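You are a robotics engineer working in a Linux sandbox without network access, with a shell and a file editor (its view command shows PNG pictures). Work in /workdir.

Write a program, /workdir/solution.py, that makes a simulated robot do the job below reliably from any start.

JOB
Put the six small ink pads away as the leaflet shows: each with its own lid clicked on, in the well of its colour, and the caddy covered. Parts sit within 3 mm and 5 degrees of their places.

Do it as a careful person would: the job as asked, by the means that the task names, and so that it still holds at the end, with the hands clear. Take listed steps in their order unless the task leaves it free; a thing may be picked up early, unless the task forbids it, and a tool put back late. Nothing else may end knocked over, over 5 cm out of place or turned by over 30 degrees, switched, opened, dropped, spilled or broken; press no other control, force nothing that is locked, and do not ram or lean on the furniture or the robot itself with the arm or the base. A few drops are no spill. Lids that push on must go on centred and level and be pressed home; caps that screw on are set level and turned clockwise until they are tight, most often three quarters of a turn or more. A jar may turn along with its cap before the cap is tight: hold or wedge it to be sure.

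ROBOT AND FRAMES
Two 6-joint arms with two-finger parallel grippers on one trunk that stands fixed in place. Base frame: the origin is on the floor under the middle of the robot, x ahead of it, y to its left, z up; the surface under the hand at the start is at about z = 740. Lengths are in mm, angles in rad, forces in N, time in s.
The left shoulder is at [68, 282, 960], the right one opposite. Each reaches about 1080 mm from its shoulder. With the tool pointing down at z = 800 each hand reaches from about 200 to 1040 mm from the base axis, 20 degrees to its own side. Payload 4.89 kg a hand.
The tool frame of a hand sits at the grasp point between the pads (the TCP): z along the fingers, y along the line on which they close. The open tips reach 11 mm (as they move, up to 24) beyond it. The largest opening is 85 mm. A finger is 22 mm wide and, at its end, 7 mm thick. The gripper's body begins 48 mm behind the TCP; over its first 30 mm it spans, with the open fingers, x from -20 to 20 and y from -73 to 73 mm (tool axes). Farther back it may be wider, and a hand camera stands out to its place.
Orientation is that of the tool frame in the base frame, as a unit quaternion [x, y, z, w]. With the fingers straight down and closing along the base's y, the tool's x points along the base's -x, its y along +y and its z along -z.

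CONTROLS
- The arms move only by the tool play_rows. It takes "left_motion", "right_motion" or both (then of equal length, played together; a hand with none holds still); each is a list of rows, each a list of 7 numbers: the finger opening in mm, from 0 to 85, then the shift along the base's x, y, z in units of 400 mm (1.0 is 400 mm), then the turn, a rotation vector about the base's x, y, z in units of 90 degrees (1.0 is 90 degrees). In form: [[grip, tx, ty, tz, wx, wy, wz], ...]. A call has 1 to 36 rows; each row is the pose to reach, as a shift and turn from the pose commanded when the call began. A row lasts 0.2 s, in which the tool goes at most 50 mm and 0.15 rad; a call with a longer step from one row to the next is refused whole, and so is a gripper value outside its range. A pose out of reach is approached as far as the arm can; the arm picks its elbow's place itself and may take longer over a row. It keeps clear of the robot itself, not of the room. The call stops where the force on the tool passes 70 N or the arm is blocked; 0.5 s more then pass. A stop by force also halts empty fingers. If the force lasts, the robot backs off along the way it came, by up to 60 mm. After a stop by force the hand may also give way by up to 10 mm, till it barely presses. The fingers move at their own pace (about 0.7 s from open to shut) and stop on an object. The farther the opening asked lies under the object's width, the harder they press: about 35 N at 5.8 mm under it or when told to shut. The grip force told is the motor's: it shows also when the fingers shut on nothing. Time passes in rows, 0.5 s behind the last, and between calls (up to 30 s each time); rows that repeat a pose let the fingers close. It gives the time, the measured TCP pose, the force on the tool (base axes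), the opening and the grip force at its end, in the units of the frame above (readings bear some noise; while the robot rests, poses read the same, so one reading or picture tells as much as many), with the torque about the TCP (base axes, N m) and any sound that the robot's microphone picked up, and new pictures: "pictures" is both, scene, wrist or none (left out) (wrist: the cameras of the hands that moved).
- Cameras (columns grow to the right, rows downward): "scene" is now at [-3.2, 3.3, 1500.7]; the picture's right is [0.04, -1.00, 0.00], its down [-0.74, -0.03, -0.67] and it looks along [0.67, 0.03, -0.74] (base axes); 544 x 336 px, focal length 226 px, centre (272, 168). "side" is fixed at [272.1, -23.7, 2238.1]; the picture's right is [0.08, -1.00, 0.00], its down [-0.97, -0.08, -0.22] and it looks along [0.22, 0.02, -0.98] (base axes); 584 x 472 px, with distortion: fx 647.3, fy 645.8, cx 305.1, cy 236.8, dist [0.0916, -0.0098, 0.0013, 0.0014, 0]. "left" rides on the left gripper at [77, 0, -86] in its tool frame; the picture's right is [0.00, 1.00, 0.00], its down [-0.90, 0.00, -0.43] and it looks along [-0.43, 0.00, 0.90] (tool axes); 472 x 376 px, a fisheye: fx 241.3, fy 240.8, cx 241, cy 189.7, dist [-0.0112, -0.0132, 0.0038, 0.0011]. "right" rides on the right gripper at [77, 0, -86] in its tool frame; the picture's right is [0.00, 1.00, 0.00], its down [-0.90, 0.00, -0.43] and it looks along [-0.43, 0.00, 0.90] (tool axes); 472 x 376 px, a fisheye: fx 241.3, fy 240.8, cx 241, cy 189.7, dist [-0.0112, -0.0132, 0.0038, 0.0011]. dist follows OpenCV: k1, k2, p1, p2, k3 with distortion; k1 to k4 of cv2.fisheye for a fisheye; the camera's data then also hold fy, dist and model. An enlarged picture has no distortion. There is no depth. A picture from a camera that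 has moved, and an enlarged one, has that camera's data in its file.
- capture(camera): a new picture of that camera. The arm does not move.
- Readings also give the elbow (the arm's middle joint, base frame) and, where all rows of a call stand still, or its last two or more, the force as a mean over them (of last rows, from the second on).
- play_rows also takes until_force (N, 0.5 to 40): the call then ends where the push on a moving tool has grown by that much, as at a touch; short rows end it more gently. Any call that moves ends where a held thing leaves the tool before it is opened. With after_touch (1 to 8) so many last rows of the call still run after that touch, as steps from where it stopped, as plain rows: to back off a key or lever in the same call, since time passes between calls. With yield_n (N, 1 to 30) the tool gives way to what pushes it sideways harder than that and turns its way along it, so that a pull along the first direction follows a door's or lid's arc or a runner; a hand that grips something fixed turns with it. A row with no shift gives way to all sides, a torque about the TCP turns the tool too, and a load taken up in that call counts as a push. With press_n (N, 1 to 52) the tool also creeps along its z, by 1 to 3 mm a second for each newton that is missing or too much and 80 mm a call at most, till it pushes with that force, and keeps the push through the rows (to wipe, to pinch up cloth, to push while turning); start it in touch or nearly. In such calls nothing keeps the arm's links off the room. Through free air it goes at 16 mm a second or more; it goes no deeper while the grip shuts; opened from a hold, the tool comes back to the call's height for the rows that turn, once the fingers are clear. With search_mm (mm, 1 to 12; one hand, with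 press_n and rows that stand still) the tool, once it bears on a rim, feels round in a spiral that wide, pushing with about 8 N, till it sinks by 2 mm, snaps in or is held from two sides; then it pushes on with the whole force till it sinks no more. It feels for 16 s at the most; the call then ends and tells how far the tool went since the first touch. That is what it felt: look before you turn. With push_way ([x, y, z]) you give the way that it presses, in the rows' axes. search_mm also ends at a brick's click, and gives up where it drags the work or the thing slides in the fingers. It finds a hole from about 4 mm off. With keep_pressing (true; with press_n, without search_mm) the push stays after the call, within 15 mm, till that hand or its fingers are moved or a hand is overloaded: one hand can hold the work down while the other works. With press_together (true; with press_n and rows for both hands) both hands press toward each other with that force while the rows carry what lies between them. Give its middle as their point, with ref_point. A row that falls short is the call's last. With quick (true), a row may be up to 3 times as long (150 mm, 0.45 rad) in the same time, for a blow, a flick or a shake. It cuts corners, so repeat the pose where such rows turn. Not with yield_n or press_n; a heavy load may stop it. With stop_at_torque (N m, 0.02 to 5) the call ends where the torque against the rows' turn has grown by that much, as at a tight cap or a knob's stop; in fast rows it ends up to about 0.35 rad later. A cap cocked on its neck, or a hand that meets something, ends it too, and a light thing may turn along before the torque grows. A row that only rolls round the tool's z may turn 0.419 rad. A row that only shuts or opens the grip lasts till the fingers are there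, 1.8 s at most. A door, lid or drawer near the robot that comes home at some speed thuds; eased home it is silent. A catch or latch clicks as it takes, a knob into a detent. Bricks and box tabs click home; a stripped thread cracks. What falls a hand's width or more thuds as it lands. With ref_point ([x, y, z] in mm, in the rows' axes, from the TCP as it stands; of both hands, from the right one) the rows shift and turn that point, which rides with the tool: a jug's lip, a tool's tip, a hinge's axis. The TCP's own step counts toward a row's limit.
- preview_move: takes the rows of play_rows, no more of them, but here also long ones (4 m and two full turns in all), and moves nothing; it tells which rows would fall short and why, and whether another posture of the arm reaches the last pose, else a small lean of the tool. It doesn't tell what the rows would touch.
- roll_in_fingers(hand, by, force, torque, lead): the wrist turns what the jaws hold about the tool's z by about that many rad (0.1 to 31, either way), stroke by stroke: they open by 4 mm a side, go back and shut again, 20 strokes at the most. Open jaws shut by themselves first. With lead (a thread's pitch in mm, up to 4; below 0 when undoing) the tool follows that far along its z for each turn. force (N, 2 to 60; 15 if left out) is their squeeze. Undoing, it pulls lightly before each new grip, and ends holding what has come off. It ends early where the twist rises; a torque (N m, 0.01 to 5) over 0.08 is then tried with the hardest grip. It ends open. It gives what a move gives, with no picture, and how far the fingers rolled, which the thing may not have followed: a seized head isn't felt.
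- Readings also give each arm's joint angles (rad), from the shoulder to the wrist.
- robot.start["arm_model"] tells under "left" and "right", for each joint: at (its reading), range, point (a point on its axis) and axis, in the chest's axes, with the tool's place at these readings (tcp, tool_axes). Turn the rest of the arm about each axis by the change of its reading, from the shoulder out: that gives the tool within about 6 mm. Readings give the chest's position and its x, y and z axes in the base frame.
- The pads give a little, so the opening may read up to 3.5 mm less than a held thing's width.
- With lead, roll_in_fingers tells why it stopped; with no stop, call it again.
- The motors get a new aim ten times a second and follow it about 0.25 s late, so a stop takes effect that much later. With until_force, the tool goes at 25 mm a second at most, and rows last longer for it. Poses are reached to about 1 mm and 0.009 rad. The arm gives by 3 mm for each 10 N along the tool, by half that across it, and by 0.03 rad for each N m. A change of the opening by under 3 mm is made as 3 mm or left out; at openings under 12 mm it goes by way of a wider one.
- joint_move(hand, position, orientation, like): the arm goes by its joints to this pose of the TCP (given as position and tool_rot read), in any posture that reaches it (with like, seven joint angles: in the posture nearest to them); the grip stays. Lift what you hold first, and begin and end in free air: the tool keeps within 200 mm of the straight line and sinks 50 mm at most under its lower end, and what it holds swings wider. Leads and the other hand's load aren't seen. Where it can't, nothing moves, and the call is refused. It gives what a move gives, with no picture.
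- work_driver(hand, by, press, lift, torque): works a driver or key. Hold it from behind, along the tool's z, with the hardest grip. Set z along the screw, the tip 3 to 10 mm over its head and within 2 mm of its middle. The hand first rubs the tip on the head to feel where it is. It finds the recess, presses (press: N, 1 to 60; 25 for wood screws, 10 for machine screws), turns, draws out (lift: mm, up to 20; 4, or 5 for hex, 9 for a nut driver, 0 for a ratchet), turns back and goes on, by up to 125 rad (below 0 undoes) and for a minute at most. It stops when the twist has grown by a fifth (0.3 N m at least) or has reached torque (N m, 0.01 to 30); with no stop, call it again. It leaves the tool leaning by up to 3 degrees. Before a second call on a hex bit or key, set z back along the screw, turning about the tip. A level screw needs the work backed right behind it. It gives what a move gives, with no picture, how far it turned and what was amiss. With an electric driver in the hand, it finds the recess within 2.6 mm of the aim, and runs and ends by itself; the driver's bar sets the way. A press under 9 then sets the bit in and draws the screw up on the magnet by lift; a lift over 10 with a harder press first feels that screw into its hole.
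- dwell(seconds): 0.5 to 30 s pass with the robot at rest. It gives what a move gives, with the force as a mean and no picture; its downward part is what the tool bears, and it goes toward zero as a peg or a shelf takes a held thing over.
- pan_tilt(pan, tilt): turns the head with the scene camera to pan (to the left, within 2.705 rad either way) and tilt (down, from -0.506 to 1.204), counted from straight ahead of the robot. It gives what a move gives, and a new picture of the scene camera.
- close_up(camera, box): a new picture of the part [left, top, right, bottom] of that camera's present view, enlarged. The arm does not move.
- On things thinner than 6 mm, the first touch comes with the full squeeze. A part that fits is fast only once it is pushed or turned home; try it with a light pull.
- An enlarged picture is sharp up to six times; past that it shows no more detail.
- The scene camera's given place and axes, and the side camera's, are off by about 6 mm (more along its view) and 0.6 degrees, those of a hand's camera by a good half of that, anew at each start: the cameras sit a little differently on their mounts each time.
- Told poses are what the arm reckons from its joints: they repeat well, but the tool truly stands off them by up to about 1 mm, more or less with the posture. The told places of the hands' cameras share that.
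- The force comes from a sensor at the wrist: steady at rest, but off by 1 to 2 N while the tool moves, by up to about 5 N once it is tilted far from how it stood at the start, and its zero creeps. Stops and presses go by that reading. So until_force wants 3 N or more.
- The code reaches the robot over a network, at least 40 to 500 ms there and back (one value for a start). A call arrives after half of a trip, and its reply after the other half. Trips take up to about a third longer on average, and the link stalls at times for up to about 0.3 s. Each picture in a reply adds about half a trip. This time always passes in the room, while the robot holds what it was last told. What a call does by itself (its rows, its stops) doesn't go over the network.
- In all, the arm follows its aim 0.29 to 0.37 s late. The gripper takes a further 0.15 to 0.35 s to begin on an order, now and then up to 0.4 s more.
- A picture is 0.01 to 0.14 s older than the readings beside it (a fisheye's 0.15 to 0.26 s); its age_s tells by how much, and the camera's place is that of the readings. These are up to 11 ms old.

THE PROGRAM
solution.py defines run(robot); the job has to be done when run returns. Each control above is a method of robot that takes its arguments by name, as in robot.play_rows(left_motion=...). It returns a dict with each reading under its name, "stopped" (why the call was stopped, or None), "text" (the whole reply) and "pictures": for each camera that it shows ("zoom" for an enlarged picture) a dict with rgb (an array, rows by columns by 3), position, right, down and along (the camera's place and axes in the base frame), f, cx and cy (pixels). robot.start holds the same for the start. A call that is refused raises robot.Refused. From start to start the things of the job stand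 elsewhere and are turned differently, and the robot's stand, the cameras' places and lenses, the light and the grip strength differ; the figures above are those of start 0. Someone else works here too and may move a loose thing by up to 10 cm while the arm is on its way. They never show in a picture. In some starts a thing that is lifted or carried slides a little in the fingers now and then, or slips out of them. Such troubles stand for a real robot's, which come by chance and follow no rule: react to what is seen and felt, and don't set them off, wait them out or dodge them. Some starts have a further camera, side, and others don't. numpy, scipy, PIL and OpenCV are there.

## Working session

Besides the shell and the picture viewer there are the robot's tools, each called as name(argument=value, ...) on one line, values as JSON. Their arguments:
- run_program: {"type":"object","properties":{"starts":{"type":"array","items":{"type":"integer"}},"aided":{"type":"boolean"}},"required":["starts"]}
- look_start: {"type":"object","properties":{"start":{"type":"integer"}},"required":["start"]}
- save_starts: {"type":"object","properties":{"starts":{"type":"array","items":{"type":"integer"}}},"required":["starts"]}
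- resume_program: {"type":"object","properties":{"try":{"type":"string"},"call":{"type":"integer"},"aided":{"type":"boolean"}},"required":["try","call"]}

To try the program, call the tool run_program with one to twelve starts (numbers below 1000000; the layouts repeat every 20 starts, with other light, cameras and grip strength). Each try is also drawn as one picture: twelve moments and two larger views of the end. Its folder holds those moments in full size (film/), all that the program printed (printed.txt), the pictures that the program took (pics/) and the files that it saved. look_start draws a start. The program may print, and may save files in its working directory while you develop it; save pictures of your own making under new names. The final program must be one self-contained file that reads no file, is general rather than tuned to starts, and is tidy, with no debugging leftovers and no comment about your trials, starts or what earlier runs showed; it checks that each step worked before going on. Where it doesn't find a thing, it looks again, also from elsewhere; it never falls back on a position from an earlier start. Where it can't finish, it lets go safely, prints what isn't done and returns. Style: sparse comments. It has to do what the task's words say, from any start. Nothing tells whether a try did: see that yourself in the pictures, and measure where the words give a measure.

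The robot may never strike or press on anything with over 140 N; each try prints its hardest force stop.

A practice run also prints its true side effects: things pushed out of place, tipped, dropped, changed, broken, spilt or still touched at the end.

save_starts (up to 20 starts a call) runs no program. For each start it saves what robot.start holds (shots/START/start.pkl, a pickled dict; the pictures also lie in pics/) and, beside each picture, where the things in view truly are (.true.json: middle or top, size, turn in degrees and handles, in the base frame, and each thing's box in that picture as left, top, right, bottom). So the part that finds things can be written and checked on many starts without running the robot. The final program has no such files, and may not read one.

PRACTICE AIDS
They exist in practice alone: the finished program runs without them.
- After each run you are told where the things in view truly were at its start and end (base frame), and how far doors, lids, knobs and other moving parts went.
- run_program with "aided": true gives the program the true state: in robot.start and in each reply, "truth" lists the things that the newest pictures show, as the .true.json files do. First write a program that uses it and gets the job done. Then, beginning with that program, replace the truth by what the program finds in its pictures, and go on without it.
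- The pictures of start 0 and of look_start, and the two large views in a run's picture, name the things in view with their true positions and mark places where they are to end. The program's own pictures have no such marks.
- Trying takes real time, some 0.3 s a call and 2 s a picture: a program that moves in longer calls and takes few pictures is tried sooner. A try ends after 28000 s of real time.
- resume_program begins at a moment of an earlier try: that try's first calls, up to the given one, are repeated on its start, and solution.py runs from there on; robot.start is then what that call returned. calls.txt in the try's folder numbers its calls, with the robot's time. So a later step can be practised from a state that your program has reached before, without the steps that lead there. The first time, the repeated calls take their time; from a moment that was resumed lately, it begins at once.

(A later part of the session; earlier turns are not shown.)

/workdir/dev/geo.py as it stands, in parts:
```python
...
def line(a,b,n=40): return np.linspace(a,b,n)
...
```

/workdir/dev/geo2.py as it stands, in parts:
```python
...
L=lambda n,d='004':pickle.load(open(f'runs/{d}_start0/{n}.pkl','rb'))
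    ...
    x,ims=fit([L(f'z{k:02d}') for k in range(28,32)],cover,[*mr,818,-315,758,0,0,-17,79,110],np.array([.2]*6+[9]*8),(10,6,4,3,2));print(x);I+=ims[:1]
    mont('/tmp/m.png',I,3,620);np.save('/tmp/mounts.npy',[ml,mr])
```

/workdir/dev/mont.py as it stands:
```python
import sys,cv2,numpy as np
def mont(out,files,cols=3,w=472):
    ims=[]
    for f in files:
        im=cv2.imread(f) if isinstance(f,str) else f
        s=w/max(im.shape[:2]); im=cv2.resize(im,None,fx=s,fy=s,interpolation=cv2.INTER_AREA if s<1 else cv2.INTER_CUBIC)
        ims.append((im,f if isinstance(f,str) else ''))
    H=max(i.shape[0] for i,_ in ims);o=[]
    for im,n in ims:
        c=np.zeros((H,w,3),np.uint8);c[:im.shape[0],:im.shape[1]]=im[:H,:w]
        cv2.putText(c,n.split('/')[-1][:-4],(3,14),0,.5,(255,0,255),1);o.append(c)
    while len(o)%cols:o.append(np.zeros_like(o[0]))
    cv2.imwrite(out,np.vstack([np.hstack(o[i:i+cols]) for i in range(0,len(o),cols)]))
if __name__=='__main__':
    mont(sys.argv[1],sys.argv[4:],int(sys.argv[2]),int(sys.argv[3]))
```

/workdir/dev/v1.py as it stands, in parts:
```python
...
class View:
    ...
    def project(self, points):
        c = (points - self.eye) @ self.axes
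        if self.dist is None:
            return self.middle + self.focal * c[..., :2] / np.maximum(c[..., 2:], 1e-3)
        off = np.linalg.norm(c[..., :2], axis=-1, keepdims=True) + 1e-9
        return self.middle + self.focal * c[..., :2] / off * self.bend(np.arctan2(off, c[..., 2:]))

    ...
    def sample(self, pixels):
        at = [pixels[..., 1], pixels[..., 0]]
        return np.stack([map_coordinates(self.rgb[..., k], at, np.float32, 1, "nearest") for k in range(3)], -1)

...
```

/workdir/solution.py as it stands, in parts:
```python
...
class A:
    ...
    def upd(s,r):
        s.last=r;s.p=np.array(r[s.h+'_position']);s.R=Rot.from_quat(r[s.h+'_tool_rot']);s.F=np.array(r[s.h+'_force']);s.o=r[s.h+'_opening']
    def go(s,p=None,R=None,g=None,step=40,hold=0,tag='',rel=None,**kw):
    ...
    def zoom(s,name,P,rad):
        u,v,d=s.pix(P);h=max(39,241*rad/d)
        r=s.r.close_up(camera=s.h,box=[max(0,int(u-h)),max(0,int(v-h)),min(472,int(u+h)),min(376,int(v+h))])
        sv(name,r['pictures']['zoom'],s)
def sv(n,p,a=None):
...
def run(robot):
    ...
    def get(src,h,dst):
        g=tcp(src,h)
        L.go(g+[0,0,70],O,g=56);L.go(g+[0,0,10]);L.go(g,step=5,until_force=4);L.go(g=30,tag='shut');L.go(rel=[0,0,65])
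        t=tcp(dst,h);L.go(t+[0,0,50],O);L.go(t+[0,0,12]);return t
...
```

run_program(starts=[0], aided=true)

```text
start 0: the program ran to its end; ended at 153 s after 95 calls; force stops 0; side effects: none; picture: runs/007_start0/film.png
truly, at the start (base frame, mm): ink caddy middle [820.0, -50.0, 768.0], turned -90.0 degrees; small ink pad middle [805.0, 342.0, 759.0], turned -120.0 degrees; small ink pad middle [797.0, 121.0, 759.0], turned -155.0 degrees; small ink pad middle [874.0, 376.0, 759.0], turned 149.0 degrees; small ink pad middle [867.0, 103.0, 759.0], turned -71.0 degrees; small ink pad middle [778.0, 216.0, 759.0], turned 7.0 degrees; small ink pad middle [538.0, 56.0, 751.0], turned 30.0 degrees; caddy cover middle [818.0, -315.0, 764.0], turned 89.0 degrees; small ink lid middle [651.0, 15.0, 754.0], turned -43.0 degrees; small ink lid middle [466.0, 142.0, 746.0], turned -11.0 degrees; small ink lid middle [567.0, -232.0, 746.0], turned -39.0 degrees; small ink lid middle [646.0, -345.0, 754.0], turned 163.0 degrees; small ink lid middle [701.0, -229.0, 754.0], turned 1.0 degrees; small ink lid middle [581.0, -154.0, 752.0], turned -164.0 degrees; brown project board middle [760.0, -50.0, 744.0], turned -90.0 degrees
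truly, at the end (base frame, mm): ink caddy middle [818.0, -46.0, 768.0], turned -93.0 degrees; small ink pad middle [805.0, 342.0, 759.0], turned -120.0 degrees; small ink pad middle [852.0, -48.0, 765.0], turned -152.0 degrees; small ink pad middle [874.0, 376.0, 759.0], turned 149.0 degrees; small ink pad middle [867.0, 103.0, 759.0], turned -72.0 degrees; small ink pad middle [778.0, 216.0, 759.0], turned 7.0 degrees; small ink pad middle [538.0, 56.0, 751.0], turned 30.0 degrees; caddy cover middle [818.0, -315.0, 764.0], turned 89.0 degrees; small ink lid middle [651.0, 15.0, 754.0], turned -43.0 degrees; small ink lid middle [852.0, -48.0, 775.0], turned -10.0 degrees; small ink lid middle [567.0, -232.0, 746.0], turned -39.0 degrees; small ink lid middle [646.0, -345.0, 754.0], turned 163.0 degrees; small ink lid middle [701.0, -229.0, 754.0], turned 1.0 degrees; small ink lid middle [581.0, -154.0, 752.0], turned -164.0 degrees; brown project board middle [760.0, -50.0, 744.0], turned -90.0 degrees; ink caddy leaflet middle [1026.0, -50.0, 873.0], turned -90.0 degrees
6  0.8] None
(0, -1.8) [ 0.3 -2.3  6.9] [0.1 0.2 1. ] None
(1.2, 0) [0.9 0.2 6.1] [ 0.   0.8 -0.4] None
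(1.8, 0) [1.5 0.  6.7] [-0.3  0.7  0.5] None
(-1.2, 0) [-0.5  0.2  5.1] [ 0.8  0.5 -0.2] None
(-1.8, 0) [-1.6 -0.4  7.2] [0.2 0.7 0.8] None
touch t 67.5 p [851.2 -47.7 786.6] err [ 0.13 -0.2   4.93] rot [ 1. -3. -4.] F [0.1 0.2 1. ] o 39.7 ff 28.1
      ['stopped in row 9 (left hand): F'] None
search t 84.9 p [850.1 -46.6 786.2] err [-0.99  0.94 -0.4 ] rot [ 1. -3. 10.] F [-6.6 -0.5  7.1] o 39.7 ff 28.4
      ['the left tool went since the first touch: [-1.0, 1.2, -0.6]'] None
open t 86.7 p [850.  -46.6 786.1] err [-0.89  0.75  3.84] rot [ 1. -5.  8.] F [ 0.   0.3 -0.2] o 47.6 ff 0.1
up t 88.2 p [851.6 -45.3 836.9] err [ 0.88  1.9  -4.2 ] rot [ 1. -3.  8.] F [ 0.3  0.4 -0.8] o 47.6 ff 0.1
shut t 95.6 p [464.9 142.  765.7] err [ 1.01  0.06 -0.4 ] rot [ 2.  5. -2.] F [-0.3  0.7 -0.2] o 40.0 ff 29.5
(0, 3.5) [0.  3.1 1. ] [-0.3  0.5  1.3] None
(0, 2.5) [0.3 2.4 0.9] [-0.5  0.2  0.9] None
(0, 1.8) [-0.3  1.7  0.9] [0.3 0.4 0.8] None
(0, 1.2) [-0.2  1.4  2.7] [0.  0.5 0. ] None
(0, 0) [-0.1  0.8  3.5] [-0.2  0.7  0.5] None
(0, -1.2) [ 0.5 -1.5  7. ] [-0.3  0.4  1.3] None
(0, -1.8) [ 0.6 -2.4  7.1] [-0.2  0.   0.7] None
(1.8, 0) [0.9 0.  5.1] [ 0.2  0.3 -0.1] None
(-1.8, 0) [-0.9  0.9  3.5] [0.3 0.6 0.3] None
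touch t 142.6 p [851.2 -48.4 796.5] err [0.13 0.1  6.33] rot [ 4. -3. -1.] F [-0.2  0.1  1.5] o 40.0 ff 29.8
      ['stopped in row 9 (left hand): F'] None
push t 143.6 p [851.3 -48.4 796.3] err [0.21 0.08 1.8 ] rot [ 4. -5. -1.] F [-0.7  0.4  3.2] o 40.0 ff 29.0
push t 144.6 p [851.3 -48.4 796. ] err [0.17 0.06 1.7 ] rot [ 4. -7. -1.] F [-1.5  1.1  6.4] o 40.0 ff 29.6
push t 145.6 p [851.1 -48.5 795.7] err [-0.07 -0.05  5.26] rot [ 4. -7. -1.] F [-2.5  1.7  9.7] o 40.0 ff 29.3
push t 146.6 p [851.1 -48.6 795.5] err [-0.05 -0.14  7.19] rot [ 4. -7. -1.] F [-3.1  1.7 11.4] o 40.0 ff 29.4
push t 147.7 p [851.1 -48.2 794.6] err [-0.04  0.29  7.43] rot [ 4. -7. -1.] F [-4.5  3.4 13.5] o 40.0 ff 30.0
      ['heard: snap'] snap
push t 148.7 p [851.1 -48.3 794.6] err [-0.03  0.13  9.5 ] rot [ 6. -9.  1.] F [-5.1  4.9 16.6] o 40.0 ff 29.4
relax t 149.7 p [851.2 -48.6 795. ] err [ 0.13  1.4  -0.17] rot [ 8. -3.  3.] F [-1.4  4.7  3.8] o 40.0 ff 29.3
open t 151.6 p [850.9 -48.6 795.1] err [-0.19  1.12 -0.04] rot [ 8. -3.  3.] F [ 0.   0.3 -0.1] o 46.7 ff 0.1
up t 153.0 p [850.8 -50.1 848.9] err [-0.25 -0.6  -1.23] rot [-0. -3.  2.] F [ 0.4  0.2 -0.4] o 46.7 ff 0.1
```

```bash
cd /workdir; head -32 runs/007_start0/printed.txt | cut -c1-260
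```

```text
shut t 9.6 p [795.2 121.3 780.9] err [0.11 0.24 0.18] rot [-3.  1.  4.] F [0.2 0.3 0.4] o 39.7 ff 27.9
(0, 0) [0.2 0.2 0.2] [0.  0.3 1.2] None
(0, 0.6) [0.4 0.6 0.1] [0.2 0.1 0.7] None
(0, 1.2) [-0.2  0.8  0.3] [0.7 0.  0.1] None
(0, 1.8) [-0.3  1.6  0. ] [ 0.7 -0.3  1.4] None
(0, 2.5) [0.1 2.8 5.3] [ 0.  -0.6 -0.3] None
(0, -0.6) [0.3 0.4 5.5] [0.2 0.5 0.8] None
(0, -1.2) [ 0.4 -0.1  5.8] [-0.3  1.6  0.8] None
(0, -1.8) [ 0.3 -2.3  6.9] [0.1 0.2 1. ] None
(1.2, 0) [0.9 0.2 6.1] [ 0.   0.8 -0.4] None
(1.8, 0) [1.5 0.  6.7] [-0.3  0.7  0.5] None
(-1.2, 0) [-0.5  0.2  5.1] [ 0.8  0.5 -0.2] None
(-1.8, 0) [-1.6 -0.4  7.2] [0.2 0.7 0.8] None
touch t 67.5 p [851.2 -47.7 786.6] err [ 0.13 -0.2   4.93] rot [ 1. -3. -4.] F [0.1 0.2 1. ] o 39.7 ff 28.1
      ['stopped in row 9 (left hand): F'] None
search t 84.9 p [850.1 -46.6 786.2] err [-0.99  0.94 -0.4 ] rot [ 1. -3. 10.] F [-6.6 -0.5  7.1] o 39.7 ff 28.4
      ['the left tool went since the first touch: [-1.0, 1.2, -0.6]'] None
open t 86.7 p [850.  -46.6 786.1] err [-0.89  0.75  3.84] rot [ 1. -5.  8.] F [ 0.   0.3 -0.2] o 47.6 ff 0.1
up t 88.2 p [851.6 -45.3 836.9] err [ 0.88  1.9  -4.2 ] rot [ 1. -3.  8.] F [ 0.3  0.4 -0.8] o 47.6 ff 0.1
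shut t 95.6 p [464.9 142.  765.7] err [ 1.01  0.06 -0.4 ] rot [ 2.  5. -2.] F [-0.3  0.7 -0.2] o 40.0 ff 29.5
(0, 3.5) [0.  3.1 1. ] [-0.3  0.5  1.3] None
(0, 2.5) [0.3 2.4 0.9] [-0.5  0.2  0.9] None
(0, 1.8) [-0.3  1.7  0.9] [0.3 0.4 0.8] None
(0, 1.2) [-0.2  1.4  2.7] [0.  0.5 0. ] None
(0, 0) [-0.1  0.8  3.5] [-0.2  0.7  0.5] None
(0, -1.2) [ 0.5 -1.5  7. ] [-0.3  0.4  1.3] None
(0, -1.8) [ 0.6 -2.4  7.1] [-0.2  0.   0.7] None
(1.8, 0) [0.9 0.  5.1] [ 0.2  0.3 -0.1] None
(-1.8, 0) [-0.9  0.9  3.5] [0.3 0.6 0.3] None
touch t 142.6 p [851.2 -48.4 796.5] err [0.13 0.1  6.33] rot [ 4. -3. -1.] F [-0.2  0.1  1.5] o 40.0 ff 29.8
      ['stopped in row 9 (left hand): F'] None
push t 143.6 p [851.3 -48.4 796.3] err [0.21 0.08 1.8 ] rot [ 4. -5. -1.] F [-0.7  0.4  3.2] o 40.0 ff 29.0
```

```bash
cd /workdir
cat > /tmp/t.py <<'EOF'
import sys;sys.path.insert(0,'dev')
from geo2 import *
ml,mr=np.load('/tmp/mounts.npy')
ims=[]
for p in (L('padb','005'),L('f03','004')):
    v=View(p,ml);R=Rotation.from_quat(p['quat'])
    y,z=np.meshgrid(np.arange(0,90,.15),np.arange(-60,30,.15))
    P=R.apply(np.stack([11+0*y,y,z],-1).reshape(-1,3)).reshape(*y.shape,3)+p['tcp']
    im=(255*(v.sample(v.project(P))/255)**.55).astype(np.uint8)[:,:,::-1].copy()
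    for k in range(0,90,10):
        cv2.line(im,(int(k/.15),0),(int(k/.15),600),(0,200,0),1);cv2.putText(im,str(k),(int(k/.15)+2,595),0,.45,(0,0,255),1)
        cv2.line(im,(0,int(k/.15)),(600,int(k/.15)),(0,200,0),1);cv2.putText(im,str(k-60),(2,int(k/.15)+14),0,.45,(0,0,255),1)
    ims.append(im)
mont('/tmp/m.png',ims,2,600)
EOF
python3 /tmp/t.py
```

```text
(no output)
```

View /tmp/m.png

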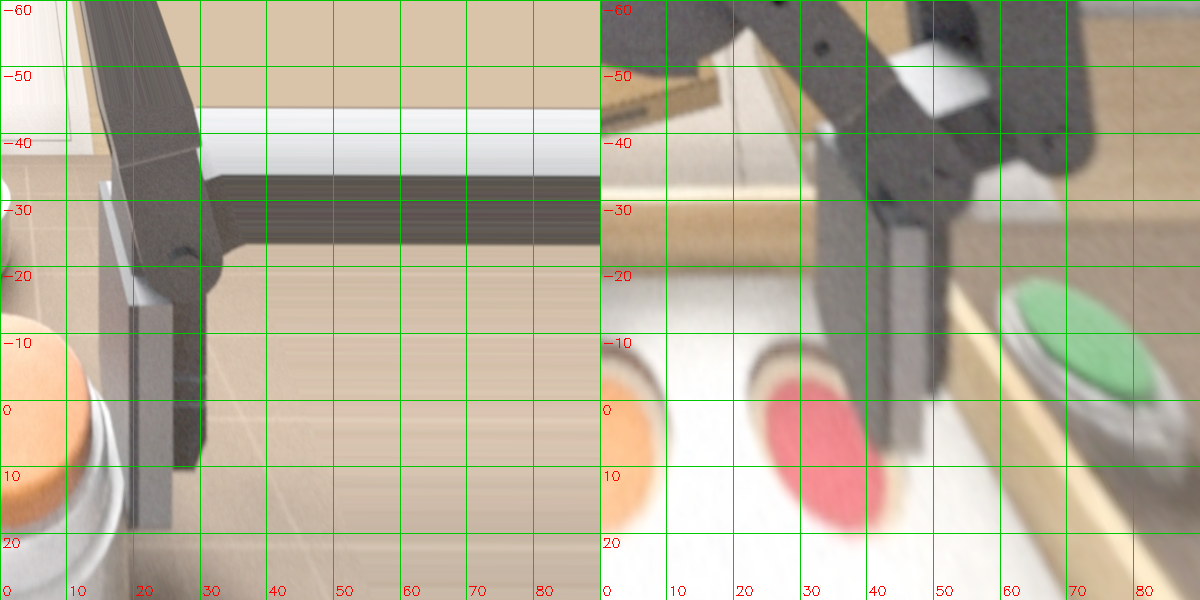

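```bash
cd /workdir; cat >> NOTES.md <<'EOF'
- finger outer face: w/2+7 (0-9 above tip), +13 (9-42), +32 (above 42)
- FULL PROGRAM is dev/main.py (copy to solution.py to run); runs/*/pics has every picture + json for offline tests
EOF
cat > dev/main.py <<'EOF'
"""Puts six ink pads in the wells of their colours, clicks their lids on and covers the caddy.

All things are found with the hand cameras, which are first calibrated on the caddy.
Lengths are in mm. A thing's own frame has its origin under its middle and z up;
the caddy's has its origin on the wells' floor and x from the label to the back.
"""
from dataclasses import dataclass, replace
from itertools import combinations, product

import cv2
import numpy as np
from scipy.ndimage import gaussian_filter1d, map_coordinates
from scipy.optimize import least_squares, linear_sum_assignment
from scipy.spatial.transform import Rotation

# In the leaflet's order.
HUES = {"purple": 272, "blue": 220, "green": 125, "yellow": 50, "orange": 24, "red": 355}
WELLS = {"purple": (-33, -64), "blue": (-33, 0), "green": (-33, 64),
         "yellow": (33, -64), "orange": (33, 0), "red": (33, 64)}

TABLE = 740.0
RADIUS = 20.0
FELT_RADIUS, FELT_BOTTOM, SHOULDER = 15.1, 19.3, 15.0
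RING_RADII = (8.9, 13.5)
DISC_RADIUS, WELL_RADIUS, DECK = 15.5, 20.5, 6.7
HALF_BOX, WALL, BOTTOM = np.array([78.9, 109.8]), 6.0, 6.0
LIP, KNOB_TOP, KNOB_RADIUS = 6.0, 32.0, 12.7
HEIGHT = {"pad": 22.4, "lid": 12.0, "well": 0.0, "caddy": 34.8, "cover": 10.0}

TIP = 22.4
TIP_ABOVE_FOOT = {"pad": 8.3, "lid": 1.8, "cover": 13.0}
WIDTH = {"pad": 2 * RADIUS, "lid": 2 * RADIUS, "cover": 2 * KNOB_RADIUS}
LEAN = 15.0  # degrees; the far wells are out of reach of an upright hand
HOVER = 55.0

UP = np.array([0.0, 0.0, 1.0])
LEVEL = Rotation.identity()


class Trouble(Exception):
    """A step can't be finished."""


class Dropped(Exception):
    """The held thing has left the fingers."""


# ---------------------------------------------------------------- geometry

def unit(v):
    return v / np.linalg.norm(v, axis=-1, keepdims=True)


def wrap(angle, period=360.0):
    return (angle + period / 2) % period - period / 2


def apart(a, b):
    """Distance seen from above."""
    return float(np.linalg.norm(a[:2] - b[:2]))


def about_z(degrees):
    return Rotation.from_euler("z", degrees, degrees=True)


def tilt_to(axis):
    return Rotation.align_vectors([axis], [UP])[0]


def degrees_between(a, b):
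    return np.degrees((a * b.inv()).magnitude())


def hand_rot(yaw, lean):
    """Fingers down and leaning away from the hand's camera; at yaw 0 that is on the robot's side."""
    return Rotation.from_euler("ZY", [yaw, 180 - lean], degrees=True)


def arc(radius, z, start=0.0, end=360.0, middle=(0, 0)):
    a = np.radians(np.linspace(start, end, int(abs(end - start) / 9), endpoint=False))
    return np.column_stack([middle[0] + radius * np.cos(a), middle[1] + radius * np.sin(a), np.full_like(a, z)])


def box_sides(half, z):
    corners = [np.array([i * half[0], j * half[1], z]) for i, j in ((1, -1), (1, 1), (-1, 1), (-1, -1))]
    return [np.linspace(a, b, 36)[2:-2] for a, b in zip(corners, corners[1:] + corners[:1])]


@dataclass(frozen=True, eq=False)
class Thing:
    kind: str
    colour: str
    foot: np.ndarray
    rot: Rotation = LEVEL

    def __str__(self):
        return f"{self.colour} {self.kind}".strip()

    def at(self, local):
        return self.foot + self.rot.apply(local)

    @property
    def axis(self):
        return self.rot.apply(UP)

    @property
    def top(self):
        return self.foot + self.axis * HEIGHT[self.kind]

    @property
    def tilt(self):
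        return np.degrees(np.arccos(min(self.axis[2], 1.0)))

    @property
    def yaw(self):
        x, y, _ = self.rot.apply([1, 0, 0])
        return np.degrees(np.arctan2(y, x))

    @property
    def is_round(self):
        return self.kind not in ("caddy", "cover")

    def moved(self, change):
        """Shifted, and turned about the middle of its top."""
        rot = Rotation.from_rotvec(change[3:]) * self.rot
        return replace(self, foot=self.top + change[:3] - rot.apply(UP) * HEIGHT[self.kind], rot=rot)

    def with_axis(self, axis):
        turn = Rotation.align_vectors([axis], [self.axis])[0]
        return self.moved(np.r_[0, 0, 0, turn.as_rotvec()])

    def bounds(self, margin):
        half = (np.full(2, RADIUS) if self.is_round else HALF_BOX) + margin
        return self.at([(i * half[0], j * half[1], z) for i, j, z in product((-1, 1), (-1, 1), (0, HEIGHT[self.kind]))])

    def gap(self, points):
        """How far the nearest point stays beside or above it."""
        p = self.rot.inv().apply(points - self.foot)
        if self.is_round:
            aside = np.hypot(p[:, 0], p[:, 1]) - RADIUS
        else:
            aside = (np.abs(p[:, :2]) - HALF_BOX).max(1)
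        if self.kind == "caddy":
            aside = np.maximum(aside, -aside - WALL)
        return np.maximum(aside, p[:, 2] - HEIGHT[self.kind]).min()


# ---------------------------------------------------------------- seeing

class View:
    """A picture with its camera; mount corrects the told place (mm) and axes (rad) in the camera's frame."""

    def __init__(self, picture, mount):
        self.rgb = picture["rgb"]
        self.focal = np.array([picture["f"], picture.get("fy", picture["f"])])
        self.middle = np.array([picture["cx"], picture["cy"]])
        self.dist = picture["dist"] if picture.get("model") == "fisheye" else None
        told = np.column_stack([picture[k] for k in ("right", "down", "along")])
        self.eye = picture["position"] + told @ mount[:3]
        self.axes = told @ Rotation.from_rotvec(mount[3:]).as_matrix()

    def bend(self, angle):
        return angle * (1 + sum(k * angle ** (2 * i + 2) for i, k in enumerate(self.dist)))

    def project(self, points):
        c = (points - self.eye) @ self.axes
        if self.dist is None:
            return self.middle + self.focal * c[..., :2] / np.maximum(c[..., 2:], 1.0)
        off = np.linalg.norm(c[..., :2], axis=-1, keepdims=True) + 1e-9
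        return self.middle + self.focal * c[..., :2] / off * self.bend(np.minimum(np.arctan2(off, c[..., 2:]), 1.4))

    def rays(self, pixels):
        xy = (pixels - self.middle) / self.focal
        off = np.linalg.norm(xy, axis=-1, keepdims=True) + 1e-9
        angle = np.arctan(off)
        if self.dist is not None:
            angle = off = np.minimum(off, 1.4)
            for _ in range(6):
                angle = angle + off - self.bend(angle)
        return np.concatenate([unit(xy + 1e-12) * np.sin(angle), np.cos(angle)], -1) @ self.axes.T

    def shows(self, pixels):
        inside = ((pixels > 2) & (pixels < np.array(self.rgb.shape[1::-1]) - 3)).all(-1)
        if self.dist is not None:
            inside &= np.linalg.norm((pixels - self.middle) / self.focal, axis=-1) < 1.0
        return inside

    def sample(self, pixels):
        at = [pixels[..., 1], pixels[..., 0]]
        return np.stack([map_coordinates(self.rgb[..., k], at, np.float32, 1, "nearest") for k in range(3)], -1)

    def colours(self, points):
        return self.sample(self.project(points))


def hue_saturation(rgb):
    rgb = np.asarray(rgb, np.float32)
    hsv = cv2.cvtColor(rgb.reshape(-1, 1, 3), cv2.COLOR_RGB2HSV).reshape(rgb.shape)
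    return hsv[..., 0], hsv[..., 1] * hsv[..., 2] / (hsv[..., 2] + 12)


def vividness(hue, saturation, wanted):
    return saturation * np.clip(1.6 - np.abs(wrap(hue - wanted)) / 18, 0, 1)


def whiteness(rgb):
    return rgb.min(-1)


def brightness(rgb):
    return rgb.mean(-1)


def name_of(hue):
    return min(HUES, key=lambda name: abs(wrap(hue - HUES[name])))


def hue_of(view, thing):
    radius = 5.0 if thing.kind == "lid" else 10.0
    return float(hue_saturation(np.median(view.colours(thing.at(arc(radius, HEIGHT[thing.kind]))), 0))[0])


def outline(thing, view, empty=()):
    """Edges in the thing's frame, each with a measure that is higher on its left, seen from above."""
    def vivid(colour):
        return lambda rgb: 255 * vividness(*hue_saturation(rgb), HUES[colour])

    def well(colour, middle):
        return [(arc(DISC_RADIUS, 0, middle=middle), vivid(colour)),
                (arc(WELL_RADIUS, DECK, 360, 0, middle), whiteness)]

    top = HEIGHT[thing.kind]
    if thing.kind == "lid":
        return [(arc(RING_RADII[0], top, 360, 0), whiteness), (arc(RING_RADII[1], top), whiteness)]
    if thing.kind == "pad":
        x, y, _ = thing.rot.inv().apply(view.eye - thing.foot)
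        near = np.degrees(np.arctan2(y, x))
        return [(arc(FELT_RADIUS, top, near + 90, near + 279), vivid(thing.colour)),
                (arc(FELT_RADIUS, FELT_BOTTOM, near - 81, near + 90), vivid(thing.colour))]
    if thing.kind == "well":
        return well(thing.colour, (0, 0))
    edges = [(side, brightness) for side in box_sides(HALF_BOX, top)]
    return edges + [edge for colour in empty for edge in well(colour, WELLS[colour])]


def trace(view, thing, reach, empty=()):
    """Seeks the outline within reach (mm): its points in view, where each was found, and the way across."""
    pixels_per_mm = view.focal[0] / np.linalg.norm(thing.top - view.eye)
    span = max(reach * pixels_per_mm, 1.5) + 2
    steps = np.arange(-span, span, 0.25)
    found = []
    for local, measure in outline(thing, view, empty):
        pixels = view.project(thing.at(local))
        along = np.gradient(pixels, axis=0) + 1e-9
        across = unit(np.column_stack([-along[:, 1], along[:, 0]]))
        profile = measure(view.sample(pixels[:, None] + across[:, None] * steps[:, None]))
        fall = -4 * gaussian_filter1d(profile, 4, axis=1, order=1)[:, 7:-7]
        peak = fall.argmax(1)
        clear = (fall.max(1) > 1.2) & (peak > 0) & (peak < fall.shape[1] - 1)
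        shown = view.shows(pixels)
        edge = pixels + across * steps[7 + peak, None]
        found.append((local[shown], edge[shown], across[shown], clear[shown]))
    return [np.concatenate(column) for column in zip(*found)]


def misses(view, thing, traced):
    local, edge, across, clear = traced
    return np.where(clear, ((view.project(thing.at(local)) - edge) * across).sum(1), 5.0) if len(local) else clear * 1.0


def fit(view, guess, reaches, height=8.0, tilt=0.2, empty=()):
    """Moves the guess onto its outline; height and tilt say how sure it is. Also gives the share that matched."""
    slack = np.array([20, 20, height, tilt, tilt, 1e-3 if guess.is_round else 0.2])
    change, share = np.zeros(6), 0.0
    for reach in reaches:
        traced = trace(view, guess.moved(change), reach, empty)
        if traced[3].sum() < 20:
            return guess, 0.0
        scale = max(0.5, 0.1 * reach * view.focal[0] / np.linalg.norm(guess.top - view.eye))

        def residuals(x):
            miss = misses(view, guess.moved(x), traced) / scale
            return np.r_[np.sign(miss) * np.sqrt(np.log1p(miss ** 2)), x / slack]

        change = least_squares(residuals, change, x_scale=slack, max_nfev=12).x
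        share = np.mean(np.abs(misses(view, guess.moved(change), traced)) < 1.0)
    return guess.moved(change), share


def ellipse_points(ellipse, scale=1.0):
    (u, v), (a, b), angle = ellipse
    t = np.linspace(0, 2 * np.pi, 24, endpoint=False)
    z = complex(u, v) + scale / 2 * (a * np.cos(t) + 1j * b * np.sin(t)) * np.exp(1j * np.radians(angle))
    return np.column_stack([z.real, z.imag])


def find_ellipses(view):
    """Outlines of round patches in one of the six colours, one for each patch."""
    hue, saturation = hue_saturation(cv2.GaussianBlur(view.rgb.astype(np.float32), (0, 0), 0.7))
    found = []
    for wanted in HUES.values():
        strength = vividness(hue, saturation, wanted)
        for level in np.arange(0.07, 0.85, 0.06):
            contours, tree = cv2.findContours((strength > level).astype(np.uint8), cv2.RETR_CCOMP, cv2.CHAIN_APPROX_NONE)
            for contour, links in zip(contours, tree[0] if contours else []):
                if links[3] >= 0 or len(contour) < 16:
                    continue
                (u, v), (a, b), angle = cv2.fitEllipse(contour)
                if not 4 < a <= b < 3.5 * a or cv2.contourArea(contour) < 0.7 * a * b:
                    continue
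                z = (contour[:, 0] @ [1, 1j] - complex(u, v)) * np.exp(-1j * np.radians(angle))
                if np.std(np.hypot(2 * z.real / a, 2 * z.imag / b)) < 0.025 + 0.7 / a:
                    ellipse = ((u, v), (a + 1, b + 1), angle)
                    inner, outer = (vividness(*hue_saturation(view.sample(ellipse_points(ellipse, s))), wanted)
                                    for s in (0.8, 1.2))
                    found.append((np.mean(inner - outer), ellipse))
    kept = []
    for contrast, ellipse in sorted(found, reverse=True):
        if contrast > 0.04 and not any(np.hypot(*np.subtract(ellipse[0], other[0])) < 0.2 * other[1][1]
                                       and 0.75 < ellipse[1][1] / other[1][1] < 1.33 for other in kept):
            kept.append(ellipse)
    return kept


def guess_from(view, ellipse):
    """The pad or lid whose felt or middle dot this would be."""
    middle, between, beyond = (view.sample(ellipse_points(ellipse, s)) for s in (0.6, 1.26, 1.85))
    hue, saturation = hue_saturation(np.median(middle, 0))
    if np.mean(vividness(*hue_saturation(middle), hue) > 0.6 * saturation) < 0.8:
        return []
    rays = view.rays(ellipse_points(ellipse))
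    ray = unit(rays.mean(0))
    _, spread, ways = np.linalg.svd(rays / (rays @ ray)[:, None] - ray)
    long, short = spread[:2] * np.sqrt(2 / len(rays))
    axes = [-ray * short / long + sign * ways[1] * np.sqrt(1 - (short / long) ** 2) for sign in (1, -1)]
    axis = unit(max(axes, key=lambda a: a[2]))
    ringed = np.mean(whiteness(between) > np.maximum(whiteness(beyond), whiteness(middle)) + 2) > 0.5
    guesses = []
    for kind, radius in [("lid", RING_RADII[0])] * int(ringed) + [("pad", FELT_RADIUS + 0.2)]:
        top = view.eye + ray * radius / long
        guesses.append(Thing(kind, name_of(hue), top - axis * HEIGHT[kind], tilt_to(axis)))
    return guesses


def sight(view, ceiling=TABLE + 70):
    """All pads and lids in a picture; an empty well looks like a low pad."""
    seen = []
    for ellipse in find_ellipses(view):
        for guess in guess_from(view, ellipse):
            leeway = 0.12 * np.linalg.norm(guess.top - view.eye)
            if TABLE + 10 - leeway < guess.top[2] < ceiling + leeway and guess.tilt < 50:
                thing, share = fit(view, guess, (2.0, 1.0))
                if share > 0.7:
                    seen.append(thing)
                    break
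    lids = [thing for thing in seen if thing.kind == "lid"]
    return [thing for thing in seen if thing.kind == "lid" or not any(
        np.linalg.norm(unit(thing.top - view.eye) - unit(lid.top - view.eye)) * np.linalg.norm(lid.top - view.eye) < 12
        for lid in lids)]


def spot(view, guess, within, height=8.0):
    """Measures a pad, lid or well that is expected near the guess."""
    starts = [guess]
    for ellipse in find_ellipses(view):
        for other in guess_from(view, ellipse):
            if (other.kind == "lid") == (guess.kind == "lid") and np.linalg.norm(other.top - guess.top) < within + 12:
                if height < 2:
                    ray = other.top - view.eye
                    top = view.eye + ray * (guess.top[2] - view.eye[2]) / ray[2]
                    starts.append(replace(guess, foot=guess.foot + top - guess.top))
                else:
                    starts.append(replace(guess, foot=other.foot, rot=other.rot))
    tilt = 0.2 if height >= 2 else 1e-3
    thing, share = max((fit(view, start, (3.0, 1.5, 0.8, 0.5), height, tilt) for start in starts), key=lambda f: f[1])
    if share < 0.6 or np.linalg.norm(thing.top - guess.top) > within:
        return None
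    return thing


def settle(view, thing, axis, degrees):
    """Fits again with the expected axis where the measured one is too near to tell from it."""
    if thing.axis @ axis < np.cos(np.radians(degrees)):
        return thing
    return fit(view, thing.with_axis(axis), (0.8, 0.5), tilt=1e-4)[0]


def match_caddy(things, floor):
    """The caddy, from the pattern of its wells or of what sits in them."""
    best, caddy = 3, None
    for a, b in combinations(things, 2):
        seen, known = complex(*(b.top - a.top)[:2]), complex(*WELLS[b.colour]) - complex(*WELLS[a.colour])
        if abs(known) < 80 or abs(abs(seen) / abs(known) - 1) > 0.12:
            continue
        turn = seen / known
        middle = complex(*a.top[:2]) - turn * complex(*WELLS[a.colour])
        offs = {}
        for thing in things:
            off = abs(middle + turn * complex(*WELLS[thing.colour]) - complex(*thing.top[:2]))
            offs[thing.colour] = min(off, offs.get(thing.colour, np.inf))
        score = sum(1 - off / 40 for off in offs.values() if off < 10)
        if score > best:
            best = score
            caddy = Thing("caddy", "", np.array([middle.real, middle.imag, floor]), about_z(np.degrees(np.angle(turn))))
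    return caddy


def has_knob(view, cover):
    knob = brightness(view.colours(cover.at(arc(5, KNOB_TOP - 12))))
    plate = brightness(view.colours(cover.at(arc(45, HEIGHT["cover"]))))
    return np.median(knob) < 0.8 * np.median(plate)


def find_cover(view, feet):
    """The cover, as a light plate round a dark knob, with its foot at about one of these heights."""
    cell, knob = 3.0, feet[0] + KNOB_TOP - 12
    offsets = np.arange(-330, 331, cell)
    grid = np.stack([*np.meshgrid(view.eye[0] + offsets, view.eye[1] + offsets), np.full((len(offsets),) * 2, knob)], -1)
    pixels = view.project(grid)
    grey = cv2.GaussianBlur(brightness(view.sample(pixels)), (0, 0), 1.5)
    ring = cv2.circle(np.zeros((29, 29), np.uint8), (14, 14), 14, 1)
    darkness = cv2.erode(grey, ring) / (grey + 10) * view.shows(pixels)
    peaks = np.argwhere((darkness == cv2.dilate(darkness, np.ones((15, 15)))) & (darkness > 1.1))
    inner, outer = (np.vstack(box_sides(HALF_BOX + d, HEIGHT["cover"])) for d in (-7, 7))
    best, found = 0.55, None
    for peak, foot in product(sorted(peaks, key=lambda p: -darkness[tuple(p)])[:5], feet):
        ray = grid[tuple(peak)] - view.eye
        middle = view.eye + ray * (foot + KNOB_TOP - 12 - view.eye[2]) / ray[2] - (KNOB_TOP - 12) * UP

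        def contrast(cover):
            a, b = (brightness(view.colours(cover.at(points))) + 10 for points in (inner, outer))
            return np.clip(np.log(a / b), -0.1, 0.3).mean()

        guess = max((Thing("cover", "", middle, about_z(yaw)) for yaw in range(-90, 90, 3)), key=contrast)
        cover, share = fit(view, guess, (14, 8, 4, 2, 1))
        if share > best and cover.tilt < 25 and has_knob(view, cover):
            best, found = share, cover
    return found


def calibrate(pictures, caddy):
    """The camera's mount and the caddy that best explain several views of the empty caddy."""
    slack = np.array([8, 8, 8, 0.01, 0.01, 0.01, 20, 20, 10, 0.01, 0.01, 0.2])
    x = np.zeros(12)
    for reach in (7, 5, 3, 2, 1, 1):
        traces = [trace(View(picture, x[:6]), caddy.moved(x[6:]), reach, HUES) for picture in pictures]

        def all_misses(x):
            return np.concatenate([misses(View(picture, x[:6]), caddy.moved(x[6:]), traced)
                                   for picture, traced in zip(pictures, traces)])

        x = least_squares(lambda x: np.r_[all_misses(x), x / slack], x, x_scale=slack,
                          loss="cauchy", f_scale=0.4 * reach, max_nfev=15).x
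    share = min(np.mean(np.abs(misses(View(picture, x[:6]), caddy.moved(x[6:]), traced)) < 1.0)
                for picture, traced in zip(pictures, traces))
    return x[:6], caddy.moved(x[6:]), share


# ---------------------------------------------------------------- moving

def hand_points(opening):
    """Points on the outside of the fingers, their links and the camera, in the tool frame."""
    fingers = [(x * wide, side * (opening / 2 + out), TIP - back)
               for back, out, wide in ((0, 0, 11), (0, 7, 11), (9, 13, 11), (25, 13, 11), (42, 16, 14), (44, 32, 14))
               for x in (-1, 0, 1) for side in (-1, 1)]
    camera = [(77 + x, y, -70) for x in (-20, 0, 20) for y in (-25, 0, 25)]
    return np.array(fingers + camera)


class Arm:
    def __init__(self, robot, name):
        self.robot, self.name, self.side = robot, name, 1 if name == "left" else -1
        self.pivot = np.add(robot.start["chest position"], robot.start["arm_model"][name]["point"][0])
        self.mount = np.zeros(6)
        self.grip = 85.0
        self.held = None
        self.snapped = False
        self.read(robot.start)
        self.aim, self.aim_rot = self.pos, self.rot
        self.first = View(robot.start["pictures"][name], self.mount), self.pos, self.rot

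    def read(self, reply):
        self.pos = np.array(reply[self.name + "_position"], float)
        self.rot = Rotation.from_quat(reply[self.name + "_tool_rot"])
        self.force = np.array(reply[self.name + "_force"], float)
        self.opening = reply[self.name + "_opening"]
        self.snapped |= any(word in str(reply.get("heard")) for word in ("snap", "click"))

    def spare_reach(self, pos, rot):
        """How much farther upper arm and forearm could stretch at this pose."""
        along = rot.apply(UP)
        wrist = pos - 242 * along - self.pivot
        heading = np.arctan2(wrist[1], wrist[0]) + self.side * np.arcsin(134 / max(np.hypot(*wrist[:2]), 135))
        out = np.array([np.cos(heading), np.sin(heading), 0])
        link = unit(np.cross(np.cross(UP, out), along))
        end = wrist - 100 * link * np.sign(link @ out)
        return min(817 - np.hypot(end @ out, end[2]), pos[1] * self.side + 280)

    def move(self, *legs, grip=None, step=40.0, rest=0, touch=None):
        """Goes through (position, rotation) pairs; tells whether it got to the end."""
        self.grip = self.grip if grip is None else float(grip)
        poses, (pos, rot) = [], (self.aim, self.aim_rot)
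        for goal, goal_rot in legs:
            turn = (goal_rot * rot.inv()).as_rotvec()
            count = int(np.ceil(max(np.linalg.norm(goal - pos) / step, np.linalg.norm(turn) / 0.13)))
            poses += [(pos + (goal - pos) * k / count, Rotation.from_rotvec(turn * k / count) * rot)
                      for k in range(1, count + 1)]
            pos, rot = goal, goal_rot
        poses += [(pos, rot)] * max(rest, not poses)
        return all(self.play(poses[i:i + 36], touch) for i in range(0, len(poses), 36))

    def play(self, poses, touch):
        rows = [[self.grip, *((pos - self.aim) / 400).tolist(),
                 *((rot * self.aim_rot.inv()).as_rotvec() / (np.pi / 2)).tolist()] for pos, rot in poses]
        reply = self.robot.play_rows(**{self.name + "_motion": rows}, **({"until_force": touch} if touch else {}))
        self.read(reply)
        # Rows count from the commanded pose, which the noisy readings only nudge unless the call ended early.
        self.aim, self.aim_rot = poses[-1]
        miss, turn = self.pos - self.aim, (self.rot * self.aim_rot.inv()).as_rotvec()
        pressing = self.force[2] > 3 and not reply["stopped"]
        if not pressing:
            self.aim = self.aim + miss * np.where(np.abs(miss) > 1.5, 1.0, 0.2)
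            self.aim_rot = Rotation.from_rotvec(turn * (1.0 if np.linalg.norm(turn) > 0.02 else 0.2)) * self.aim_rot
        if self.held and self.opening < WIDTH[self.held.kind] - 6:
            self.held = None
            raise Dropped
        return not reply["stopped"] and (pressing or (np.linalg.norm(miss) < 3 and np.linalg.norm(turn) < 0.03))

    def shift(self, by, **options):
        return self.move((self.aim + by, self.aim_rot), **options)

    def feel_to(self, pos):
        """Goes slowly towards pos; tells whether it touched something."""
        far = np.linalg.norm(pos - self.aim) > 25
        return not self.move((pos, self.aim_rot), step=4.0 if far else 2.0, touch=4.0)

    def travel(self, pos, rot, safe, grip=None):
        """Up to the safe height, across and down; tells whether it got there."""
        for _ in range(2):
            here, there = (np.array([*p[:2], max(p[2], safe)]) for p in (self.aim, pos))
            near = apart(self.aim, pos) < 20 and degrees_between(rot, self.aim_rot) < 10
            legs = [] if near else [(here, self.aim_rot), (there, rot)]
            if self.move(*legs, (pos, rot), grip=grip, step=30.0 if self.held else 42.0, rest=2):
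                return True
        return False

    def picture(self, around=None):
        """The whole view of the hand's camera, or an enlarged one that holds these points."""
        if around is not None:
            view, pos, rot = self.first
            pixels = view.project(pos + (rot * self.rot.inv()).apply(around - self.pos))
            middle, half = (pixels.max(0) + pixels.min(0)) / 2, np.maximum(np.ptp(pixels, axis=0) / 2, 40)
            box = np.clip([middle - half, middle + half], 0, view.rgb.shape[1::-1])
            if np.ptp(box, axis=0).min() > 30:
                reply = self.robot.close_up(camera=self.name, box=[int(v) for v in box.ravel()])
                return reply["pictures"]["zoom"]
        return self.robot.capture(camera=self.name)["pictures"][self.name]

    def look(self, around=None):
        return View(self.picture(around), self.mount)

    def take(self, thing):
        """Notes where a thing sits in the fingers."""
        self.held = replace(thing, foot=self.rot.inv().apply(thing.foot - self.pos), rot=self.rot.inv() * thing.rot)

    def load(self):
        return replace(self.held, foot=self.pos + self.rot.apply(self.held.foot), rot=self.rot * self.held.rot)

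    def pose_for(self, foot, yaw):
        """The pose that stands the held thing level at foot."""
        rot = hand_rot(yaw, LEAN)
        rot = tilt_to(rot.apply(self.held.axis)).inv() * rot
        return foot - rot.apply(self.held.foot), rot

    @property
    def yaw(self):
        x, y, _ = self.aim_rot.apply([0, 1, 0])
        return np.degrees(np.arctan2(-x, y))

    def let_go(self):
        width, self.held = WIDTH[self.held.kind], None
        self.move(grip=width + 7)


@dataclass
class Grasp:
    arm: Arm
    pos: np.ndarray
    rot: Rotation
    opening: float
    hover: np.ndarray


def grasp_pose(thing, yaw, lean):
    """The pose with the fingers' lower corner just above what the thing stands in."""
    rot = tilt_to(thing.axis) * hand_rot(yaw, lean)
    contact = thing.foot + thing.axis * (TIP_ABOVE_FOOT[thing.kind] + 7 * np.sin(np.radians(lean)))
    return contact - rot.apply([4, 0, TIP]), rot


# ---------------------------------------------------------------- the job

class Job:
    def __init__(self, robot):
        self.robot = robot
        self.arms = [Arm(robot, "left"), Arm(robot, "right")]
        self.active = None
        self.caddy = None
        self.things = {}
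        self.done = set()
        self.snags = []

    # ------------------------------------------------------------ places

    @property
    def floor(self):
        return self.caddy.foot[2] if self.caddy else TABLE + 14

    @property
    def safe(self):
        return self.floor + HEIGHT["caddy"] + 52

    def seat(self, kind, colour):
        """Where a thing's foot belongs."""
        if kind == "cover":
            return self.caddy.at([0, 0, HEIGHT["caddy"] - LIP])
        return self.caddy.at([*WELLS[colour], SHOULDER if kind == "lid" else 0])

    def is_seated(self, thing):
        seat = self.seat(thing.kind, thing.colour)
        return apart(thing.foot, seat) < 4 and abs(thing.foot[2] - seat[2]) < 2.5 and thing.tilt < 4

    def others(self, thing):
        known = [other for key, other in self.things.items() if key != (thing.kind, thing.colour)]
        return [other for other in known + self.snags + [self.caddy] if apart(other.foot, thing.foot) < 320]

    def set_caddy(self, caddy):
        self.caddy = caddy
        for key in self.done:
            self.things[key] = Thing(*key, self.seat(*key))

    def use(self, arm):
        if self.active not in (arm, None):
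            self.park(self.active)
        self.active = arm
        return arm

    def park(self, arm):
        arm.travel(np.array([450.0, 520 * arm.side, TABLE + 280]), hand_rot(0, 0), self.safe)

    def go_look(self, arm, pos, rot):
        """Goes as near to a viewing pose as the arm reaches well."""
        for _ in range(60):
            if arm.spare_reach(pos, rot) > 15:
                break
            pos = pos + 8 * unit((arm.pivot - pos) * [1, 1, 0])
        return self.use(arm).travel(pos, rot, self.safe, grip=None if arm.held else 85)

    # ------------------------------------------------------------ finding

    def scan(self, arm, turned=False):
        """Pictures of the arm's half of the table."""
        stops = ([(560, 420, 50, 0), (740, 380, -50, 0), (720, 140, 50, 0), (520, 120, -50, 0)] if turned else
                 [(540, 340, 0, 0), (730, 340, 0, 8), (710, 80, 0, 8), (540, 80, 0, 0)])
        pictures = []
        for x, y, yaw, lean in stops:
            self.go_look(arm, np.array([x, y * arm.side, TABLE + 220]), hand_rot(yaw, lean))
            pictures.append(arm.picture())
        return pictures

    def note(self, views):
        """Updates the map from wide views."""
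        groups = []
        for view in views:
            for thing in sight(view):
                entry = (np.linalg.norm(thing.top - view.eye), thing, hue_of(view, thing))
                group = next((g for g in groups if g[0][1].kind == thing.kind and apart(g[0][1].top, thing.top) < 25), None)
                groups.append([entry]) if group is None else group.append(entry)
        for kind in ("pad", "lid"):
            found = [min(group, key=lambda entry: entry[0])[1:] for group in groups if group[0][1].kind == kind]
            costs = np.array([[abs(wrap(hue - wanted)) + 15 * (kind == "pad" and self.over_well(thing))
                               for wanted in HUES.values()] for thing, hue in found]).reshape(-1, 6)
            for i, j in zip(*linear_sum_assignment(np.minimum(costs, 35))):
                key, thing = (kind, list(HUES)[j]), found[i][0]
                empty_well = kind == "pad" and self.over_well(thing) and thing.foot[2] < self.floor - 8
                if costs[i, j] < 35 and key not in self.done and not empty_well:
                    self.things[key] = replace(thing, colour=key[1])

    def over_well(self, thing):
        return apart(thing.top, self.seat("pad", thing.colour)) < 10

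    def note_cover(self, views, feet):
        for view in views:
            cover = find_cover(view, feet)
            if cover:
                self.things["cover", ""] = cover
                return

    def survey(self, turned):
        views = [View(picture, arm.mount) for arm in self.arms for picture in self.scan(arm, turned)]
        self.note(views)
        return views

    def get_ready(self):
        self.park(self.arms[1])
        scans = []
        for arm in self.arms:
            for attempt in range(4):
                pictures = self.scan(arm, turned=attempt % 2)
                scans += [(picture, arm) for picture in pictures]
                for picture in pictures:
                    self.caddy = match_caddy(sight(View(picture, arm.mount)), self.floor) or self.caddy
                if self.caddy and self.calibrate(arm):
                    break
            else:
                raise Trouble("the caddy isn't to be seen clearly")
        views = [View(picture, arm.mount) for picture, arm in scans]
        self.note(views)
        self.note_cover(views[::-1], [self.floor - BOTTOM])

    def calibrate(self, arm):
        pictures = []
        for back, up, yaw, lean in ((60, 130, 0, 25), (25, 125, 65 * arm.side, 0), (25, 125, -65 * arm.side, 0), (40, 150, 0, -5)):
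            self.go_look(arm, self.caddy.foot + [-back, 0, up], hand_rot(yaw, lean))
            pictures.append(arm.picture(self.caddy.bounds(0)))
        rough = match_caddy(sight(View(pictures[-1], arm.mount)), self.floor) or self.caddy
        mount, caddy, share = calibrate(pictures, rough)
        print(f"{arm.name} mount {np.round(mount * [1, 1, 1, 1e3, 1e3, 1e3], 2).tolist()} caddy {caddy.foot.round(1)} {caddy.yaw:.1f} share {share:.2f}")
        if share < 0.55:
            return False
        arm.mount = mount
        self.caddy = caddy.with_axis(UP) if caddy.tilt < 1 else caddy
        return True

    def find_caddy(self, arm):
        """Measures the caddy anew, looking from further places until it is found."""
        empty = [colour for colour in HUES if ("pad", colour) not in self.done]
        for back, aside, up in ((35, 0, 140), (60, 0, 220), (60, 110, 200), (60, -110, 200), (170, 0, 220)):
            self.go_look(arm, self.caddy.foot + [-back, aside, up], hand_rot(0, 5))
            view = arm.look()
            for guess in filter(None, (match_caddy(sight(view), self.floor), self.caddy)):
                caddy, share = fit(view, guess, (7, 4, 2, 1), height=0.5, tilt=0.002, empty=empty)
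                if share > 0.55:
                    self.set_caddy(caddy)
                    return
        raise Trouble("the caddy isn't to be seen")

    def search(self, kind, colour):
        """Looks for a thing round its last known place, then all over the table."""
        key, last = (kind, colour), self.things.pop((kind, colour), None)
        feet = [self.floor - BOTTOM, self.floor + 12, self.floor + 28]
        looks = [] if last is None else [(0, 170, 0), (-40, 170, 60), (-40, 170, -60)]
        for ahead, up, yaw in looks:
            pos = np.array([last.foot[0] + ahead, last.foot[1], self.floor + up])
            arm = max(self.arms, key=lambda a: min(a.spare_reach(pos, hand_rot(yaw, 5)), 20) + 5 * (a is self.active))
            self.go_look(arm, pos, hand_rot(yaw, 5))
            view = arm.look()
            self.note_cover([view], feet) if kind == "cover" else self.note([view])
            if key in self.things:
                return
        for turned in (False, True):
            views = self.survey(turned)
            if kind == "cover":
                self.note_cover(views, feet)
            if key in self.things:
                return
        raise Trouble("it isn't to be seen")

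    # ------------------------------------------------------------ taking

    def cover_yaws(self, cover, yaw):
        """The hand's yaws that line the cover up with the caddy, if it is taken at this yaw."""
        turned = wrap(yaw + self.caddy.yaw - cover.yaw, 180)
        return [turned]

    def reaches_seat(self, arm, thing, yaw):
        standing = replace(thing, foot=self.seat(thing.kind, thing.colour), rot=LEVEL)
        yaws = self.cover_yaws(thing, yaw) if thing.kind == "cover" else (0, -20 * arm.side)
        poses = [grasp_pose(standing, y, LEAN) for y in yaws]
        return max(arm.spare_reach(pos + HOVER * UP, rot) for pos, rot in poses)

    def plan_grasp(self, thing):
        """The grasp with room for the fingers that, if it can be, also serves for putting the thing in."""
        others, width = self.others(thing), WIDTH[thing.kind]
        ground = thing.foot[2] - RADIUS * np.sin(np.radians(thing.tilt))
        best, choice = -np.inf, None
        for yaw, lean in product(range(-110, 111, 10), (LEAN, 0, 28)):
            pos, rot = grasp_pose(thing, yaw, lean)
            hover = pos + HOVER * thing.axis
            for opening in (width + 16, width + 8):
                points = pos + rot.apply(hand_points(opening))
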